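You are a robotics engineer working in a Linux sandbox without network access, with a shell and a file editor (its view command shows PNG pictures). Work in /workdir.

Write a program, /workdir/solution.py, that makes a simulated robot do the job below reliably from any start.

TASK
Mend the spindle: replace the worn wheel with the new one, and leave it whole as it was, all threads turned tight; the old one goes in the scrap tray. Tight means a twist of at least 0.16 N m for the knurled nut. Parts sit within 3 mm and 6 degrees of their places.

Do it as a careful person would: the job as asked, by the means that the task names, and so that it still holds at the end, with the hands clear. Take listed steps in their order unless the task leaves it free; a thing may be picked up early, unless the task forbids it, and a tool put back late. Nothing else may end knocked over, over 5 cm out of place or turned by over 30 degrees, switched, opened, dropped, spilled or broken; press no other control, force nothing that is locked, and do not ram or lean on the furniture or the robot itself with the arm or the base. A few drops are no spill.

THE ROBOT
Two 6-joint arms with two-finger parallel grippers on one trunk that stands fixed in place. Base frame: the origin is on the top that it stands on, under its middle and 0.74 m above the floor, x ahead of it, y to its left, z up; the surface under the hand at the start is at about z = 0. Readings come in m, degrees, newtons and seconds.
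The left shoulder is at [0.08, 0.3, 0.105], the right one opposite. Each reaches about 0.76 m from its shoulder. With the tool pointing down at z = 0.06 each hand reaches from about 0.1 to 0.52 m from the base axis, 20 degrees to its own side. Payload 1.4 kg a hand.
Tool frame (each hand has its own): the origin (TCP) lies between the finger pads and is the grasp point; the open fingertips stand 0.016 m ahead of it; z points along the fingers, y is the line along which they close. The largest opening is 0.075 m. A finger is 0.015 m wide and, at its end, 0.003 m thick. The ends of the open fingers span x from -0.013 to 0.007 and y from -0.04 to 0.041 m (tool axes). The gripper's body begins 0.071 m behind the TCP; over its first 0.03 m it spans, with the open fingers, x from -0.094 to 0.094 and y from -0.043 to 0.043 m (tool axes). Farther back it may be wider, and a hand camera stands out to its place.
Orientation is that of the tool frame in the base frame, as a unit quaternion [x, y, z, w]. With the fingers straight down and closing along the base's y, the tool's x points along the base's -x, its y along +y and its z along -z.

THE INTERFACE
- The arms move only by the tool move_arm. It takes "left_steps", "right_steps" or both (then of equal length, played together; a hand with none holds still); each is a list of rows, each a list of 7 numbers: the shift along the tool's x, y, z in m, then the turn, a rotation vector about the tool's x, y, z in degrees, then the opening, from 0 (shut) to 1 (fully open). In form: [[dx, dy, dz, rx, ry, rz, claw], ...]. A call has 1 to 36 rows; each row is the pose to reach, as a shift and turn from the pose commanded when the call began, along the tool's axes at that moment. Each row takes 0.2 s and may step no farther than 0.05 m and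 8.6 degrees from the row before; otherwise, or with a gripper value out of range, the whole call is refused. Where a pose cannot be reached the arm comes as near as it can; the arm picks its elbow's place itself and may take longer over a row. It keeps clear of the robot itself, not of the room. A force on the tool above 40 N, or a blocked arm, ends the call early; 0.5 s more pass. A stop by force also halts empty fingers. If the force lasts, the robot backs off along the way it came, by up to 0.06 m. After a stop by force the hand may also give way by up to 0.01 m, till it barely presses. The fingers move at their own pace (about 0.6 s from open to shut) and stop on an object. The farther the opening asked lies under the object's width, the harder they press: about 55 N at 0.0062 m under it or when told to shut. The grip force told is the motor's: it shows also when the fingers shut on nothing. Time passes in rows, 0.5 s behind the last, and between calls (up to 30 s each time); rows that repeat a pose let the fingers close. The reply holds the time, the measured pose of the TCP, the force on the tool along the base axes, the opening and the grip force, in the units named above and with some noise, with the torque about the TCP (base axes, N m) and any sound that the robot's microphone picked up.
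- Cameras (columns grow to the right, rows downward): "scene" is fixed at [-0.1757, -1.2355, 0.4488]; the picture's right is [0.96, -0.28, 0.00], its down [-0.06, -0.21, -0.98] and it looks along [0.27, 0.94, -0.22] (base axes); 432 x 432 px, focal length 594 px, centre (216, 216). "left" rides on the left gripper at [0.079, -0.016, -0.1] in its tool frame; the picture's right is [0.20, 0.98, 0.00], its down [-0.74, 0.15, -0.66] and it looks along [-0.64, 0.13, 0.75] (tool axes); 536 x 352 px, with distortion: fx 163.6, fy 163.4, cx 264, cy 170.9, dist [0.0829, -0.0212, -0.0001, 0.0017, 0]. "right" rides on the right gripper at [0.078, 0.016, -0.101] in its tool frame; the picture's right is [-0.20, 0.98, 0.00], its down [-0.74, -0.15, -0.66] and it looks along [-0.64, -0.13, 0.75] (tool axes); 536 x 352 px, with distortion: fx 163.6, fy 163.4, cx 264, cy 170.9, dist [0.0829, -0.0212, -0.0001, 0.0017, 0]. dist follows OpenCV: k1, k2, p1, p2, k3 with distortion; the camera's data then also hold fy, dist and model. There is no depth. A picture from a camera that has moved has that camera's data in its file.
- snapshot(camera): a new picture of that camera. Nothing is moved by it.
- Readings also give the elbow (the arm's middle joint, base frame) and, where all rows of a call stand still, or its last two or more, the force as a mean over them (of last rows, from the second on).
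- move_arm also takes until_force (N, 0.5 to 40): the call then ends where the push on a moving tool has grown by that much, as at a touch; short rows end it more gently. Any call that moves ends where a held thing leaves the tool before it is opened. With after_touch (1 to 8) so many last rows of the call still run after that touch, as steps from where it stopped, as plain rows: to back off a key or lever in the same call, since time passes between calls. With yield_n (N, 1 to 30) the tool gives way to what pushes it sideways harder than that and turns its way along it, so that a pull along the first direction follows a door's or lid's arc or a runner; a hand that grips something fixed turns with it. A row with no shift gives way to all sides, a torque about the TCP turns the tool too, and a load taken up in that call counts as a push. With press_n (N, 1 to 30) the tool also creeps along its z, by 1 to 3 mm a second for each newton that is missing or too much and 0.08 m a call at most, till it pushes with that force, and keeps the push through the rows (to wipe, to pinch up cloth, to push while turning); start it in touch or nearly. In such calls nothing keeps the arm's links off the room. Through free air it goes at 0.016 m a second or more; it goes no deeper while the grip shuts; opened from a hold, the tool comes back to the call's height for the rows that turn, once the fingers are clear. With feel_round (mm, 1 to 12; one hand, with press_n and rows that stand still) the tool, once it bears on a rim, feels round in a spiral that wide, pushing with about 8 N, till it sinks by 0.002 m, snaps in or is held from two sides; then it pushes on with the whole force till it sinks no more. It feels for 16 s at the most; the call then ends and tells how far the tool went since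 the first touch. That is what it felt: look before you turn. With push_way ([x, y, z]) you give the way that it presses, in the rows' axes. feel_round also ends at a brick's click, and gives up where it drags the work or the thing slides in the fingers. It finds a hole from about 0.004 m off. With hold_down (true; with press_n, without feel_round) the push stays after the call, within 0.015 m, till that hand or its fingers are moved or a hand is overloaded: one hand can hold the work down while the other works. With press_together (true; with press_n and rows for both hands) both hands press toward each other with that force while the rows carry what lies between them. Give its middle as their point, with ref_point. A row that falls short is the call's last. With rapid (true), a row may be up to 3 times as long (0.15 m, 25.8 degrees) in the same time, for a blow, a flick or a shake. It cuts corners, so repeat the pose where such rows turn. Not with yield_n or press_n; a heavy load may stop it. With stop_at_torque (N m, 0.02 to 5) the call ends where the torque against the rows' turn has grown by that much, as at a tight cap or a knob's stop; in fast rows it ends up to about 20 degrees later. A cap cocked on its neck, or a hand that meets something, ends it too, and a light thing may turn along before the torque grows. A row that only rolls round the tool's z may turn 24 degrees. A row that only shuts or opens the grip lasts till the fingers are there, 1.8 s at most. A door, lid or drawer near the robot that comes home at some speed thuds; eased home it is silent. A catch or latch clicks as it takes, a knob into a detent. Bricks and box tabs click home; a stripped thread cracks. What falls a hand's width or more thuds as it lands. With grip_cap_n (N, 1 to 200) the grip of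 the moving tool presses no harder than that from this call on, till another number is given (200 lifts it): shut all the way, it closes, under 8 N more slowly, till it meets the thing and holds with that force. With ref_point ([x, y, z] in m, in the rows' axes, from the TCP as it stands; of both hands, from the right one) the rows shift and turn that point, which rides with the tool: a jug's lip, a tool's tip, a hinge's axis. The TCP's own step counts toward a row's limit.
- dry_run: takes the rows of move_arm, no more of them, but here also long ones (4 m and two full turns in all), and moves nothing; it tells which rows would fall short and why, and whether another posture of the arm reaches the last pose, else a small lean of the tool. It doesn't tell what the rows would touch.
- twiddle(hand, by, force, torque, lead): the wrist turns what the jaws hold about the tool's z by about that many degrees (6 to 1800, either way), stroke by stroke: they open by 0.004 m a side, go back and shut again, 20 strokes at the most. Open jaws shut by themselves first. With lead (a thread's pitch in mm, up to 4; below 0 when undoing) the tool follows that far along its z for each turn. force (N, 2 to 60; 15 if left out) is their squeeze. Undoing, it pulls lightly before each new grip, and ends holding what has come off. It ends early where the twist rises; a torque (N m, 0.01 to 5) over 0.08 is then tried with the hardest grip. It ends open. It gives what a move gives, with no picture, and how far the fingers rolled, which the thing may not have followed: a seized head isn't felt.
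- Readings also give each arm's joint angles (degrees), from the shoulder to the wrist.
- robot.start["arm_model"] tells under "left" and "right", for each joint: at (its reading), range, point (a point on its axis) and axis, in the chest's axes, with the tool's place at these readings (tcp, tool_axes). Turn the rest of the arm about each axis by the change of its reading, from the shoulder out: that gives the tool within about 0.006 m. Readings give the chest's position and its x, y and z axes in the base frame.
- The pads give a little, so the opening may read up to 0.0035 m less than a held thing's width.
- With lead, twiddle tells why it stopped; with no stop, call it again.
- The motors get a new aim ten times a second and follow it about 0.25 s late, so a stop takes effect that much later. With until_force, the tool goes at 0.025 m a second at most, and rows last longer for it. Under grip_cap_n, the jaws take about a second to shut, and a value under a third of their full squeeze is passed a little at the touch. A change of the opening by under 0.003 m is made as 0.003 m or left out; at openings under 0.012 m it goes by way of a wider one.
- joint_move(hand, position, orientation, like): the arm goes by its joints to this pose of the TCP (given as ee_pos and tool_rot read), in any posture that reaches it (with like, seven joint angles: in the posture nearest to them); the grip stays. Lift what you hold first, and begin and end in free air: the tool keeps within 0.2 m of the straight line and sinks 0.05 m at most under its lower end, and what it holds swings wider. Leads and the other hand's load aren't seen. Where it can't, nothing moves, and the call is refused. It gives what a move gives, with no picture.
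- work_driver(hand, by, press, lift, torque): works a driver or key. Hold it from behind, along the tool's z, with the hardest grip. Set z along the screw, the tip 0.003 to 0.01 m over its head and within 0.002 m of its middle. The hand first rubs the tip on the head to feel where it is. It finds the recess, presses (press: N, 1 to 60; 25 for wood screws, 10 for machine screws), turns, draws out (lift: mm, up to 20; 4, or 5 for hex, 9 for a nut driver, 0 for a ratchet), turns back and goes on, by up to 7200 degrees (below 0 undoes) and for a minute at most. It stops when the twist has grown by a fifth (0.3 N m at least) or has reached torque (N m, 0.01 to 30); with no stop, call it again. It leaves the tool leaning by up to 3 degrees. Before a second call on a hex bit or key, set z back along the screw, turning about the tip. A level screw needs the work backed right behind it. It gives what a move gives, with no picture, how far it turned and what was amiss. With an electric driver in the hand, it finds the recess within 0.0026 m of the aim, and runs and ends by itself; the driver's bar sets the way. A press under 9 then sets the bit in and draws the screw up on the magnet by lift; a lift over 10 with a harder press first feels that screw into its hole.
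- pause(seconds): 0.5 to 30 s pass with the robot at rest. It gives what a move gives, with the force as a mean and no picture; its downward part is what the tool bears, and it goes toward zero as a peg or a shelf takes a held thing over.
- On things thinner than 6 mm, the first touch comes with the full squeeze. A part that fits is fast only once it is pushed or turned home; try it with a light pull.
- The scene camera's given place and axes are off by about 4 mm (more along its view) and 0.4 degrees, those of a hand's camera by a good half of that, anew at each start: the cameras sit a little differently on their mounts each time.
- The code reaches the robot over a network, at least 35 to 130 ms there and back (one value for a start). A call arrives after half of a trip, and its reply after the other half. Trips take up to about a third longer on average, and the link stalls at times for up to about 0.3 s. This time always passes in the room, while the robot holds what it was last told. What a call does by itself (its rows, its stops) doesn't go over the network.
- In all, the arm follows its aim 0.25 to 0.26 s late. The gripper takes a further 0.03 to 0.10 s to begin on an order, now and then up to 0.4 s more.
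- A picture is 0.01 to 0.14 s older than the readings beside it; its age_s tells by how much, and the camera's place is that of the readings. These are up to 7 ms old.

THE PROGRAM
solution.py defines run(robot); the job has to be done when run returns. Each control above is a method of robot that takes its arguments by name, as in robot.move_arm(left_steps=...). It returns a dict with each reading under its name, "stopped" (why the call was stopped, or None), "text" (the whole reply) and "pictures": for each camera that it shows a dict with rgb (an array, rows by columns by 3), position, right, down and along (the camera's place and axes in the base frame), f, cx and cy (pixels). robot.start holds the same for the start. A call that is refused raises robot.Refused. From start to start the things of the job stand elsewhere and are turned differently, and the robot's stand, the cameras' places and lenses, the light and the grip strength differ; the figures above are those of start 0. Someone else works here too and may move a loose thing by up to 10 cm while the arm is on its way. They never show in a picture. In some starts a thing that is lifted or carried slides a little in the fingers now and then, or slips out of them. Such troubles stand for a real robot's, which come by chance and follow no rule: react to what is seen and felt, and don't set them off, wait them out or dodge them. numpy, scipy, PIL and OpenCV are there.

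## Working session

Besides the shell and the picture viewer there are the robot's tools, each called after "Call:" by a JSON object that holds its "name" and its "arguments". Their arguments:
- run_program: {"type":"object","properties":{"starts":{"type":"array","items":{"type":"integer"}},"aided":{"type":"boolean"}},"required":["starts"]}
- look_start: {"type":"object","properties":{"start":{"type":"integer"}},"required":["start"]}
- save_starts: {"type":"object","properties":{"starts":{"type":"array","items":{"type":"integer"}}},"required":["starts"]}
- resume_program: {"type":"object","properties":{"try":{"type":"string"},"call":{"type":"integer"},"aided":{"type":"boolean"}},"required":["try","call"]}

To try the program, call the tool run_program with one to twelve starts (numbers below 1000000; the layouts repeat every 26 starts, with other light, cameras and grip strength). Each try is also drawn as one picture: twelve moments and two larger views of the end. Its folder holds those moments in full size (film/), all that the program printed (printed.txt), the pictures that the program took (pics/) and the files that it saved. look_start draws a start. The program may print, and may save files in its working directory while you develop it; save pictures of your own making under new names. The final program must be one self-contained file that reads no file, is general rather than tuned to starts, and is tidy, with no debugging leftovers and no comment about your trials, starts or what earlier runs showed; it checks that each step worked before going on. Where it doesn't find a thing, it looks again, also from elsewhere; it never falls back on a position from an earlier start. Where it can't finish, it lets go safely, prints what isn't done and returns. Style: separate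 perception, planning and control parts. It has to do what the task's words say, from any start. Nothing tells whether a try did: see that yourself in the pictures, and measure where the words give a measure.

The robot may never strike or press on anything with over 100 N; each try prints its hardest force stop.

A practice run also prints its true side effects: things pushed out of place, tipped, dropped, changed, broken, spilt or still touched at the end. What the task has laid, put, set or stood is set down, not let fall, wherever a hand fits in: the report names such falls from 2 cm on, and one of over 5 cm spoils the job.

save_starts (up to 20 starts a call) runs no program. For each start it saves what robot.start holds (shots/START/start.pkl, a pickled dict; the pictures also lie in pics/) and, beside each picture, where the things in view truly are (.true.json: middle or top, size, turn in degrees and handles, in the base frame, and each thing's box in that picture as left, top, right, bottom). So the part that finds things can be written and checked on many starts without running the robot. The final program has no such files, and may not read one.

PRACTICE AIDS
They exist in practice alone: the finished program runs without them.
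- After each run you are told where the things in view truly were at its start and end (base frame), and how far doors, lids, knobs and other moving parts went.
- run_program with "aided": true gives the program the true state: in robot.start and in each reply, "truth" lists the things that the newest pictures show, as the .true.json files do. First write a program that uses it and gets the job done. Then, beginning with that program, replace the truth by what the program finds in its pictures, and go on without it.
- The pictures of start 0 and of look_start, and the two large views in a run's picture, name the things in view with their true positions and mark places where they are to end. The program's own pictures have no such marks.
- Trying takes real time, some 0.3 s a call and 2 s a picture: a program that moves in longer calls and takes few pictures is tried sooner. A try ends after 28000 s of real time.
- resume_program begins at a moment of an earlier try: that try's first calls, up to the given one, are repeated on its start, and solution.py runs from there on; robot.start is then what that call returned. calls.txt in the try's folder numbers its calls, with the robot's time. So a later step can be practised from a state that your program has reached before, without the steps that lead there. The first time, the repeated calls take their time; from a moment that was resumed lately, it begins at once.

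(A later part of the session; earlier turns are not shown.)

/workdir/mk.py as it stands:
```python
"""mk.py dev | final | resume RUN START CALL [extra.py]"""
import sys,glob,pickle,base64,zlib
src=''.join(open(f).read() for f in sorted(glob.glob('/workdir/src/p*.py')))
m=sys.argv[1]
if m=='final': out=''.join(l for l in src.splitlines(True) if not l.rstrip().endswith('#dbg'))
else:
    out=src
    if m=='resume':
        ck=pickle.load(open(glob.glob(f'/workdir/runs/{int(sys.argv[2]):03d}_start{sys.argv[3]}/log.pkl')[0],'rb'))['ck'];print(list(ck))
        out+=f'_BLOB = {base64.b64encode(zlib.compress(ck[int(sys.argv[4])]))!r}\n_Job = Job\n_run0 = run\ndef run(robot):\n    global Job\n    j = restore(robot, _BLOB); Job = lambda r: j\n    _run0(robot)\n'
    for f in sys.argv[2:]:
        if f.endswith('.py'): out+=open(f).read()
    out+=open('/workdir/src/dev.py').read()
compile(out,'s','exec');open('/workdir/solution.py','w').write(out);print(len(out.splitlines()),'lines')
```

Call:
{"name": "run_program", "arguments": {"starts": [207,208,209,210,211,212,213,214,218,224,227,250]}}

```text
start 207: the program ran to its end; ended at 729 s after 422 calls; force stops 0; side effects: none; picture: runs/061_start207/film.png
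truly, at the start (base frame, m): new wheel middle [0.107, 0.071, 0.016], turned -124.0 degrees; wheel flange middle [0.2, 0.08, 0.113], turned -90.0 degrees; wheel guard middle [0.2, 0.08, 0.117], turned -90.0 degrees; worn wheel middle [0.2, 0.08, 0.09], turned -90.0 degrees; scrap top [0.332, 0.31, 0.004], turned -101.0 degrees; scrap tray middle [0.332, 0.31, 0.015], turned -101.0 degrees; leaflet middle [0.491, -0.033, 0.133], turned -91.0 degrees; die spring middle [0.245, -0.515, 0.015], turned -90.0 degrees; guide pillar middle [0.099, -0.445, 0.053], turned -90.0 degrees; punch middle [0.099, -0.49, 0.034], turned -90.0 degrees; guide pillar middle [0.051, -0.445, 0.053], turned -90.0 degrees; punch middle [0.051, -0.49, 0.034], turned -90.0 degrees; white tool block middle [0.075, -0.52, 0.013], turned -90.0 degrees
truly, at the end (base frame, m): new wheel middle [0.2, 0.08, 0.09], turned -54.0 degrees; wheel flange middle [0.2, 0.08, 0.113], turned -90.0 degrees; wheel guard middle [0.2, 0.08, 0.117], turned -90.0 degrees; worn wheel middle [0.333, 0.311, 0.02], turned -30.0 degrees; guide pillar middle [0.099, -0.445, 0.053], turned -90.0 degrees; punch middle [0.099, -0.49, 0.034], turned -90.0 degrees; die bush middle [0.18, -0.5, 0.011], turned -90.0 degrees; die spring middle [0.245, -0.515, 0.015], turned -90.0 degrees; guide pillar middle [0.051, -0.445, 0.053], turned -90.0 degrees; punch middle [0.051, -0.49, 0.034], turned -90.0 degrees; white tool block middle [0.075, -0.52, 0.013], turned -90.0 degrees; scrap tray middle [0.332, 0.31, 0.015], turned -101.0 degrees
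The new wheel is on, the nut is tight, the guard is back and the worn wheel lies in the scrap tray.

start 208: the program ran to its end; ended at 733 s after 419 calls; force stops 0; side effects: none; picture: runs/061_start208/film.png
truly, at the start (base frame, m): new wheel middle [0.228, -0.289, 0.016], turned 14.0 degrees; wheel flange middle [0.2, -0.17, 0.113], turned -90.0 degrees; wheel guard middle [0.2, -0.17, 0.117], turned -90.0 degrees; worn wheel middle [0.2, -0.17, 0.09], turned -90.0 degrees; scrap top [0.136, 0.083, 0.004], turned -90.0 degrees; leaflet middle [0.391, -0.245, 0.133], turned -85.0 degrees; lid knob middle [0.15, 0.42, 0.01], turned -90.0 degrees; tumbler lid middle [0.22, 0.565, 0.011], turned -90.0 degrees; scrap tray middle [0.136, 0.083, 0.015], turned -90.0 degrees; guide pillar middle [0.099, -0.695, 0.053], turned -90.0 degrees; guide pillar middle [0.051, -0.695, 0.053], turned -90.0 degrees; die spring middle [0.245, -0.765, 0.015], turned -90.0 degrees
truly, at the end (base frame, m): new wheel middle [0.2, -0.17, 0.09], turned -26.0 degrees; wheel flange middle [0.2, -0.17, 0.113], turned -91.0 degrees; wheel guard middle [0.2, -0.17, 0.117], turned -90.0 degrees; worn wheel middle [0.137, 0.088, 0.02], turned -59.0 degrees; scrap top [0.136, 0.083, 0.004], turned -90.0 degrees; lid knob middle [0.15, 0.42, 0.01], turned -90.0 degrees; leaflet middle [0.391, -0.245, 0.133], turned -85.0 degrees; guide pillar middle [0.099, -0.695, 0.053], turned -90.0 degrees; guide pillar middle [0.051, -0.695, 0.053], turned -90.0 degrees; die bush middle [0.18, -0.75, 0.011], turned -90.0 degrees; punch middle [0.051, -0.74, 0.034], turned -90.0 degrees; die spring middle [0.245, -0.765, 0.015], turned -90.0 degrees; white tool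 block middle [0.075, -0.77, 0.013], turned -90.0 degrees; scrap tray middle [0.136, 0.083, 0.015], turned -90.0 degrees
Trouble: the guard does not lie as it did.
The new wheel is on, the nut is tight, the guard is back and the worn wheel lies in the scrap tray.

start 209: the program ran to its end; ended at 739 s after 417 calls; force stops 0; side effects: none; picture: runs/061_start209/film.png
truly, at the start (base frame, m): new wheel middle [0.294, -0.287, 0.016], turned -103.0 degrees; wheel flange middle [0.2, -0.07, 0.113], turned -90.0 degrees; wheel guard middle [0.2, -0.07, 0.117], turned -90.0 degrees; worn wheel middle [0.2, -0.07, 0.09], turned -90.0 degrees; scrap top [0.197, 0.185, 0.004], turned -101.0 degrees; scrap tray middle [0.197, 0.185, 0.015], turned -101.0 degrees; leaflet middle [0.419, -0.002, 0.133], turned -90.0 degrees; die spring middle [0.245, -0.665, 0.015], turned -90.0 degrees; tumbler lid middle [0.22, 0.665, 0.011], turned -90.0 degrees; guide pillar middle [0.099, -0.595, 0.053], turned -90.0 degrees; die bush middle [0.18, -0.65, 0.011], turned -90.0 degrees; bowl nut middle [0.035, 0.52, 0.014], turned -90.0 degrees
truly, at the end (base frame, m): wheel flange middle [0.2, -0.07, 0.113], turned -91.0 degrees; wheel guard middle [0.2, -0.07, 0.117], turned -90.0 degrees; worn wheel middle [0.196, 0.189, 0.02], turned -80.0 degrees; scrap top [0.197, 0.185, 0.004], turned -101.0 degrees; guide pillar middle [0.099, -0.595, 0.053], turned -90.0 degrees; bowl nut middle [0.035, 0.52, 0.014], turned -90.0 degrees; guide pillar middle [0.051, -0.595, 0.053], turned -90.0 degrees; punch middle [0.099, -0.64, 0.034], turned -90.0 degrees; thick washer middle [0.035, 0.585, 0.017], turned -90.0 degrees; die bush middle [0.18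, -0.65, 0.011], turned -90.0 degrees; tumbler lid middle [0.22, 0.665, 0.011], turned -90.0 degrees; punch middle [0.051, -0.64, 0.034], turned -90.0 degrees; die spring middle [0.245, -0.665, 0.015], turned -90.0 degrees; coil spring middle [0.035, 0.63, 0.027], turned -90.0 degrees; spring board middle [0.035, 0.625, 0.01], turned -90.0 degrees; scrap tray middle [0.197, 0.185, 0.015], turned -101.0 degrees
The new wheel is on, the nut is tight, the guard is back and the worn wheel lies in the scrap tray.

start 210: the program ran to its end; ended at 786 s after 462 calls; force stops 0; side effects: none; picture: runs/061_start210/film.png
truly, at the start (base frame, m): new wheel middle [0.166, -0.238, 0.016], turned 6.0 degrees; wheel flange middle [0.2, -0.07, 0.113], turned -90.0 degrees; wheel guard middle [0.2, -0.07, 0.117], turned -90.0 degrees; knurled nut middle [0.2, -0.07, 0.127], turned -90.0 degrees; worn wheel middle [0.2, -0.07, 0.09], turned -90.0 degrees; scrap tray middle [0.185, 0.134, 0.015], turned -78.0 degrees; leaflet middle [0.474, -0.009, 0.133], turned -91.0 degrees; lid knob middle [0.15, 0.52, 0.01], turned -90.0 degrees; guide pillar middle [0.099, -0.595, 0.053], turned -90.0 degrees; die bush middle [0.18, -0.65, 0.011], turned -90.0 degrees
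truly, at the end (base frame, m): new wheel middle [0.2, -0.07, 0.09], turned 66.0 degrees; wheel flange middle [0.2, -0.07, 0.113], turned -89.0 degrees; wheel guard middle [0.2, -0.07, 0.117], turned -90.0 degrees; knurled nut middle [0.2, -0.07, 0.127], turned 75.0 degrees; worn wheel middle [0.185, 0.136, 0.02], turned -80.0 degrees; scrap top [0.185, 0.134, 0.004], turned -78.0 degrees; lid knob middle [0.15, 0.52, 0.01], turned -90.0 degrees; guide pillar middle [0.099, -0.595, 0.053], turned -90.0 degrees; guide pillar middle [0.051, -0.595, 0.053], turned -90.0 degrees; punch middle [0.099, -0.64, 0.034], turned -90.0 degrees; die bush middle [0.18, -0.65, 0.011], turned -90.0 degrees; punch middle [0.051, -0.64, 0.034], turned -90.0 degrees; die spring middle [0.245, -0.665, 0.015], turned -90.0 degrees; white tool block middle [0.075, -0.67, 0.013], turned -90.0 degrees; scrap tray middle [0.185, 0.134, 0.015], turned -78.0 degrees
Trouble: the nut slipped out of the fingers.
Trouble: the new wheel does not go on the spindle in this grip.
The new wheel is on, the nut is tight, the guard is back and the worn wheel lies in the scrap tray.

start 211: the program ran to its end; ended at 709 s after 418 calls; force stops 0; side effects: none; picture: runs/061_start211/film.png
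truly, at the start (base frame, m): new wheel middle [0.234, -0.323, 0.016], turned 156.0 degrees; wheel guard middle [0.2, -0.17, 0.117], turned -90.0 degrees; worn wheel middle [0.2, -0.17, 0.09], turned -90.0 degrees; scrap top [0.122, 0.056, 0.004], turned -92.0 degrees; leaflet middle [0.487, -0.186, 0.133], turned -101.0 degrees; tumbler lid middle [0.22, 0.565, 0.011], turned -90.0 degrees; scrap tray middle [0.122, 0.056, 0.015], turned -92.0 degrees
truly, at the end (base frame, m): new wheel middle [0.2, -0.17, 0.09], turned 166.0 degrees; wheel guard middle [0.2, -0.17, 0.117], turned -90.0 degrees; worn wheel middle [0.123, 0.06, 0.02], turned -50.0 degrees; guide pillar middle [0.099, -0.695, 0.053], turned -90.0 degrees; guide pillar middle [0.051, -0.695, 0.053], turned -90.0 degrees; die bush middle [0.18, -0.75, 0.011], turned -90.0 degrees; punch middle [0.051, -0.74, 0.034], turned -90.0 degrees; die spring middle [0.245, -0.765, 0.015], turned -90.0 degrees; white tool block middle [0.075, -0.77, 0.013], turned -90.0 degrees; leaflet middle [0.487, -0.186, 0.133], turned -101.0 degrees; scrap tray middle [0.122, 0.056, 0.015], turned -92.0 degrees
The new wheel is on, the nut is tight, the guard is back and the worn wheel lies in the scrap tray.

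start 212: the program ran to its end; ended at 735 s after 421 calls; force stops 0; side effects: none; picture: runs/061_start212/film.png
truly, at the start (base frame, m): new wheel middle [0.258, -0.197, 0.016], turned 102.0 degrees; wheel guard middle [0.2, -0.07, 0.117], turned -90.0 degrees; worn wheel middle [0.2, -0.07, 0.09], turned -90.0 degrees; scrap top [0.123, 0.105, 0.004], turned -83.0 degrees; leaflet middle [0.494, -0.047, 0.133], turned -99.0 degrees; scrap tray middle [0.123, 0.105, 0.015], turned -83.0 degrees; die spring middle [0.245, -0.665, 0.015], turned -90.0 degrees; die bush middle [0.18, -0.65, 0.011], turned -90.0 degrees; guide pillar middle [0.051, -0.595, 0.053], turned -90.0 degrees
truly, at the end (base frame, m): new wheel middle [0.2, -0.07, 0.09], turned 72.0 degrees; wheel flange middle [0.2, -0.07, 0.113], turned -100.0 degrees; wheel guard middle [0.2, -0.07, 0.117], turned -90.0 degrees; worn wheel middle [0.122, 0.11, 0.02], turned -70.0 degrees; guide pillar middle [0.099, -0.595, 0.053], turned -90.0 degrees; guide pillar middle [0.051, -0.595, 0.053], turned -90.0 degrees; die bush middle [0.18, -0.65, 0.011], turned -90.0 degrees; punch middle [0.051, -0.64, 0.034], turned -90.0 degrees; die spring middle [0.245, -0.665, 0.015], turned -90.0 degrees; white tool block middle [0.075, -0.67, 0.013], turned -90.0 degrees; scrap tray middle [0.123, 0.105, 0.015], turned -83.0 degrees
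The new wheel is on, the nut is tight, the guard is back and the worn wheel lies in the scrap tray.

start 213: the program ran to its end; ended at 766 s after 421 calls; force stops 0; side effects: none; picture: runs/061_start213/film.png
truly, at the start (base frame, m): new wheel middle [0.192, -0.216, 0.016], turned 87.0 degrees; wheel flange middle [0.2, -0.07, 0.113], turned -90.0 degrees; wheel guard middle [0.2, -0.07, 0.117], turned -90.0 degrees; worn wheel middle [0.2, -0.07, 0.09], turned -90.0 degrees; scrap top [0.193, 0.19, 0.004], turned -79.0 degrees; leaflet middle [0.415, -0.074, 0.133], turned -89.0 degrees; scrap tray middle [0.193, 0.19, 0.015], turned -79.0 degrees; guide pillar middle [0.099, -0.595, 0.053], turned -90.0 degrees; die spring middle [0.245, -0.665, 0.015], turned -90.0 degrees; die bush middle [0.18, -0.65, 0.011], turned -90.0 degrees; guide pillar middle [0.051, -0.595, 0.053], turned -90.0 degrees; punch middle [0.099, -0.64, 0.034], turned -90.0 degrees
truly, at the end (base frame, m): new wheel middle [0.2, -0.07, 0.09], turned 68.0 degrees; wheel flange middle [0.2, -0.07, 0.113], turned -91.0 degrees; wheel guard middle [0.2, -0.07, 0.117], turned -90.0 degrees; worn wheel middle [0.191, 0.192, 0.02], turned -70.0 degrees; guide pillar middle [0.099, -0.595, 0.053], turned -90.0 degrees; guide pillar middle [0.051, -0.595, 0.053], turned -90.0 degrees; punch middle [0.099, -0.64, 0.034], turned -90.0 degrees; die bush middle [0.18, -0.65, 0.011], turned -90.0 degrees; die spring middle [0.245, -0.665, 0.015], turned -90.0 degrees; punch middle [0.051, -0.64, 0.034], turned -90.0 degrees; scrap tray middle [0.193, 0.19, 0.015], turned -79.0 degrees; white tool block middle [0.075, -0.67, 0.013], turned -90.0 degrees; leaflet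 middle [0.415, -0.074, 0.133], turned -89.0 degrees
The new wheel is on, the nut is tight, the guard is back and the worn wheel lies in the scrap tray.

start 214: the program ran to its end; ended at 739 s after 431 calls; force stops 0; side effects: none; picture: runs/061_start214/film.png
truly, at the start (base frame, m): new wheel middle [0.026, -0.131, 0.016], turned -56.0 degrees; wheel flange middle [0.2, 0.03, 0.113], turned -90.0 degrees; wheel guard middle [0.2, 0.03, 0.117], turned -90.0 degrees; knurled nut middle [0.2, 0.03, 0.127], turned -90.0 degrees; worn wheel middle [0.2, 0.03, 0.09], turned -90.0 degrees; scrap top [0.241, 0.243, 0.004], turned -49.0 degrees; scrap tray middle [0.241, 0.243, 0.015], turned -49.0 degrees; leaflet middle [0.487, -0.104, 0.133], turned -98.0 degrees; die spring middle [0.245, -0.565, 0.015], turned -90.0 degrees; die bush middle [0.18, -0.55, 0.011], turned -90.0 degrees; white tool block middle [0.075, -0.57, 0.013], turned -90.0 degrees; lid knob middle [0.15, 0.62, 0.01], turned -90.0 degrees
truly, at the end (base frame, m): new wheel middle [0.2, 0.03, 0.09], turned -66.0 degrees; wheel flange middle [0.2, 0.03, 0.113], turned -89.0 degrees; wheel guard middle [0.2, 0.03, 0.117], turned -90.0 degrees; knurled nut middle [0.2, 0.03, 0.127], turned -47.0 degrees; worn wheel middle [0.24, 0.247, 0.02], turned -31.0 degrees; scrap top [0.241, 0.243, 0.004], turned -49.0 degrees; guide pillar middle [0.099, -0.495, 0.053], turned -90.0 degrees; punch middle [0.099, -0.54, 0.034], turned -90.0 degrees; guide pillar middle [0.051, -0.495, 0.053], turned -90.0 degrees; die bush middle [0.18, -0.55, 0.011], turned -90.0 degrees; die spring middle [0.245, -0.565, 0.015], turned -90.0 degrees; punch middle [0.051, -0.54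, 0.034], turned -90.0 degrees; lid knob middle [0.15, 0.62, 0.01], turned -90.0 degrees; white tool block middle [0.075, -0.57, 0.013], turned -90.0 degrees; scrap tray middle [0.241, 0.243, 0.015], turned -49.0 degrees; bowl nut middle [0.035, 0.62, 0.014], turned -90.0 degrees
The new wheel is on, the nut is tight, the guard is back and the worn wheel lies in the scrap tray.

start 218: the program ran to its end; ended at 720 s after 413 calls; force stops 0; side effects: none; picture: runs/061_start218/film.png
truly, at the start (base frame, m): new wheel middle [0.27, -0.081, 0.016], turned -167.0 degrees; wheel flange middle [0.2, 0.08, 0.113], turned -90.0 degrees; wheel guard middle [0.2, 0.08, 0.117], turned -90.0 degrees; knurled nut middle [0.2, 0.08, 0.127], turned -90.0 degrees; worn wheel middle [0.2, 0.08, 0.09], turned -90.0 degrees; scrap top [0.24, 0.309, 0.004], turned -72.0 degrees; scrap tray middle [0.24, 0.309, 0.015], turned -72.0 degrees; leaflet middle [0.459, 0.146, 0.133], turned -94.0 degrees; die spring middle [0.245, -0.515, 0.015], turned -90.0 degrees
truly, at the end (base frame, m): new wheel middle [0.2, 0.08, 0.09], turned 173.0 degrees; wheel flange middle [0.2, 0.08, 0.113], turned -89.0 degrees; wheel guard middle [0.2, 0.08, 0.117], turned -90.0 degrees; worn wheel middle [0.24, 0.31, 0.02], turned -1.0 degrees; scrap top [0.24, 0.309, 0.004], turned -72.0 degrees; guide pillar middle [0.099, -0.445, 0.053], turned -90.0 degrees; punch middle [0.099, -0.49, 0.034], turned -90.0 degrees; die bush middle [0.18, -0.5, 0.011], turned -90.0 degrees; die spring middle [0.245, -0.515, 0.015], turned -90.0 degrees; punch middle [0.051, -0.49, 0.034], turned -90.0 degrees; white tool block middle [0.075, -0.52, 0.013], turned -90.0 degrees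; scrap tray middle [0.24, 0.309, 0.015], turned -72.0 degrees; bowl nut middle [0.035, 0.67, 0.014], turned -90.0 degrees; thick washer middle [0.035, 0.735, 0.017], turned -90.0 degrees; leaflet middle [0.459, 0.146, 0.133], turned -94.0 degrees; coil spring middle [0.035, 0.78, 0.027], turned -90.0 degrees
The new wheel is on, the nut is tight, the guard is back and the worn wheel lies in the scrap tray.

start 224: the program ran to its end; ended at 737 s after 422 calls; force stops 0; side effects: none; picture: runs/061_start224/film.png
truly, at the start (base frame, m): new wheel middle [0.151, -0.248, 0.016], turned 80.0 degrees; wheel guard middle [0.15, -0.02, 0.117], turned -90.0 degrees; worn wheel middle [0.15, -0.02, 0.09], turned -90.0 degrees; scrap top [0.267, 0.262, 0.004], turned -51.0 degrees; scrap tray middle [0.267, 0.262, 0.015], turned -51.0 degrees; die spring middle [0.195, -0.615, 0.015], turned -90.0 degrees; die bush middle [0.13, -0.6, 0.011], turned -90.0 degrees; guide pillar middle [0.049, -0.545, 0.053], turned -90.0 degrees; white tool block middle [0.025, -0.62, 0.013], turned -90.0 degrees; leaflet middle [0.36, -0.111, 0.133], turned -96.0 degrees; lid knob middle [0.1, 0.57, 0.01], turned -90.0 degrees
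truly, at the end (base frame, m): new wheel middle [0.15, -0.02, 0.09], turned 140.0 degrees; wheel guard middle [0.15, -0.02, 0.117], turned -90.0 degrees; worn wheel middle [0.272, 0.266, 0.02], turned -30.0 degrees; scrap top [0.267, 0.262, 0.004], turned -51.0 degrees; guide pillar middle [0.049, -0.545, 0.053], turned -90.0 degrees; lid knob middle [0.1, 0.57, 0.01], turned -90.0 degrees; die bush middle [0.13, -0.6, 0.011], turned -90.0 degrees; die spring middle [0.195, -0.615, 0.015], turned -90.0 degrees; guide pillar middle [0.001, -0.545, 0.053], turned -90.0 degrees; punch middle [0.049, -0.59, 0.034], turned -90.0 degrees; scrap tray middle [0.267, 0.262, 0.015], turned -51.0 degrees; punch middle [0.001, -0.59, 0.034], turned -90.0 degrees; white tool block middle [0.025, -0.62, 0.013], turned -90.0 degrees; bowl nut middle [-0.015, 0.57, 0.014], turned -90.0 degrees; tumbler lid middle [0.17, 0.715, 0.011], turned -90.0 degrees; spring board middle [-0.015, 0.675, 0.01], turned -90.0 degrees
The new wheel is on, the nut is tight, the guard is back and the worn wheel lies in the scrap tray.

start 227: the program ran to its end; ended at 735 s after 426 calls; force stops 0; side effects: none; picture: runs/061_start227/film.png
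truly, at the start (base frame, m): new wheel middle [0.094, -0.094, 0.016], turned -157.0 degrees; wheel flange middle [0.2, -0.07, 0.113], turned -90.0 degrees; wheel guard middle [0.2, -0.07, 0.117], turned -90.0 degrees; worn wheel middle [0.2, -0.07, 0.09], turned -90.0 degrees; scrap top [0.231, 0.223, 0.004], turned -71.0 degrees; scrap tray middle [0.231, 0.223, 0.015], turned -71.0 degrees; leaflet middle [0.49, 0.013, 0.133], turned -99.0 degrees; tumbler lid middle [0.22, 0.665, 0.011], turned -90.0 degrees; bowl nut middle [0.035, 0.52, 0.014], turned -90.0 degrees
truly, at the end (base frame, m): new wheel middle [0.2, -0.07, 0.09], turned 133.0 degrees; wheel flange middle [0.2, -0.07, 0.113], turned -90.0 degrees; wheel guard middle [0.2, -0.07, 0.117], turned -90.0 degrees; knurled nut middle [0.2, -0.07, 0.127], turned -46.0 degrees; worn wheel middle [0.232, 0.225, 0.02], turned -77.0 degrees; scrap top [0.231, 0.223, 0.004], turned -71.0 degrees; guide pillar middle [0.099, -0.595, 0.053], turned -90.0 degrees; guide pillar middle [0.051, -0.595, 0.053], turned -90.0 degrees; bowl nut middle [0.035, 0.52, 0.014], turned -90.0 degrees; punch middle [0.099, -0.64, 0.034], turned -90.0 degrees; scrap tray middle [0.231, 0.223, 0.015], turned -71.0 degrees; die bush middle [0.18, -0.65, 0.011], turned -90.0 degrees; thick washer middle [0.035, 0.585, 0.017], turned -90.0 degrees; die spring middle [0.245, -0.665, 0.015], turned -90.0 degrees; tumbler lid middle [0.22, 0.665, 0.011], turned -90.0 degrees; punch middle [0.051, -0.64, 0.034], turned -90.0 degrees
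The new wheel is on, the nut is tight, the guard is back and the worn wheel lies in the scrap tray.

start 250: the program ran to its end; ended at 783 s after 433 calls; force stops 0; side effects: none; picture: runs/061_start250/film.png
truly, at the start (base frame, m): new wheel middle [0.151, -0.248, 0.016], turned 80.0 degrees; wheel flange middle [0.15, -0.02, 0.113], turned -90.0 degrees; wheel guard middle [0.15, -0.02, 0.117], turned -90.0 degrees; worn wheel middle [0.15, -0.02, 0.09], turned -90.0 degrees; scrap top [0.267, 0.262, 0.004], turned -51.0 degrees; scrap tray middle [0.267, 0.262, 0.015], turned -51.0 degrees; leaflet middle [0.361, -0.112, 0.133], turned -96.0 degrees; guide pillar middle [0.049, -0.545, 0.053], turned -90.0 degrees; guide pillar middle [0.001, -0.545, 0.053], turned -90.0 degrees; white tool block middle [0.025, -0.62, 0.013], turned -90.0 degrees
truly, at the end (base frame, m): new wheel middle [0.15, -0.02, 0.09], turned 142.0 degrees; wheel flange middle [0.15, -0.02, 0.113], turned -134.0 degrees; wheel guard middle [0.15, -0.02, 0.117], turned -90.0 degrees; worn wheel middle [0.269, 0.264, 0.02], turned -18.0 degrees; scrap top [0.267, 0.262, 0.004], turned -51.0 degrees; guide pillar middle [0.049, -0.545, 0.053], turned -90.0 degrees; die bush middle [0.13, -0.6, 0.011], turned -90.0 degrees; guide pillar middle [0.001, -0.545, 0.053], turned -90.0 degrees; die spring middle [0.195, -0.615, 0.015], turned -90.0 degrees; punch middle [0.049, -0.59, 0.034], turned -90.0 degrees; scrap tray middle [0.267, 0.262, 0.015], turned -51.0 degrees; punch middle [0.001, -0.59, 0.034], turned -90.0 degrees; white tool block middle [0.025, -0.62, 0.013], turned -90.0 degrees; leaflet middle [0.361, -0.112, 0.133], turned -96.0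 degrees
The new wheel is on, the nut is tight, the guard is back and the worn wheel lies in the scrap tray.
```

```bash
cd /workdir && python3 mk.py final && cmp solution.py final_061.py && echo same; wc solution.py; grep -i tighten runs/061_start210/notes.txt | tail -5; grep -l "would meet" runs/061*/notes.txt; python3 lint.py 2>&1 | tail -5
```

```text
2200 lines
same
  2200  12586 106367 solution.py
[424 740s]   tighten 6.0 4.3 [2.4, 1.4, 0.2] [-0.07, 0.24, 0.23]
[425 740s]   tighten 7.5 5.4 [0.6, -2.3, 0.0] [0.04, 0.15, 0.33]
[426 741s]   tighten 9.0 6.7 [1.9, -0.1, -0.2] [0.02, 0.09, 0.27]
[427 742s]   tighten 10.5 8.5 [0.6, -1.4, -1.0] [0.09, 0.09, 0.27]
[428 743s]   tighten 12.0 9.5 [2.4, 0.0, 0.7] [-0.03, 0.13, 0.48]
never loaded {'run', '_'}
edges {'eye'}
undefined set()
```

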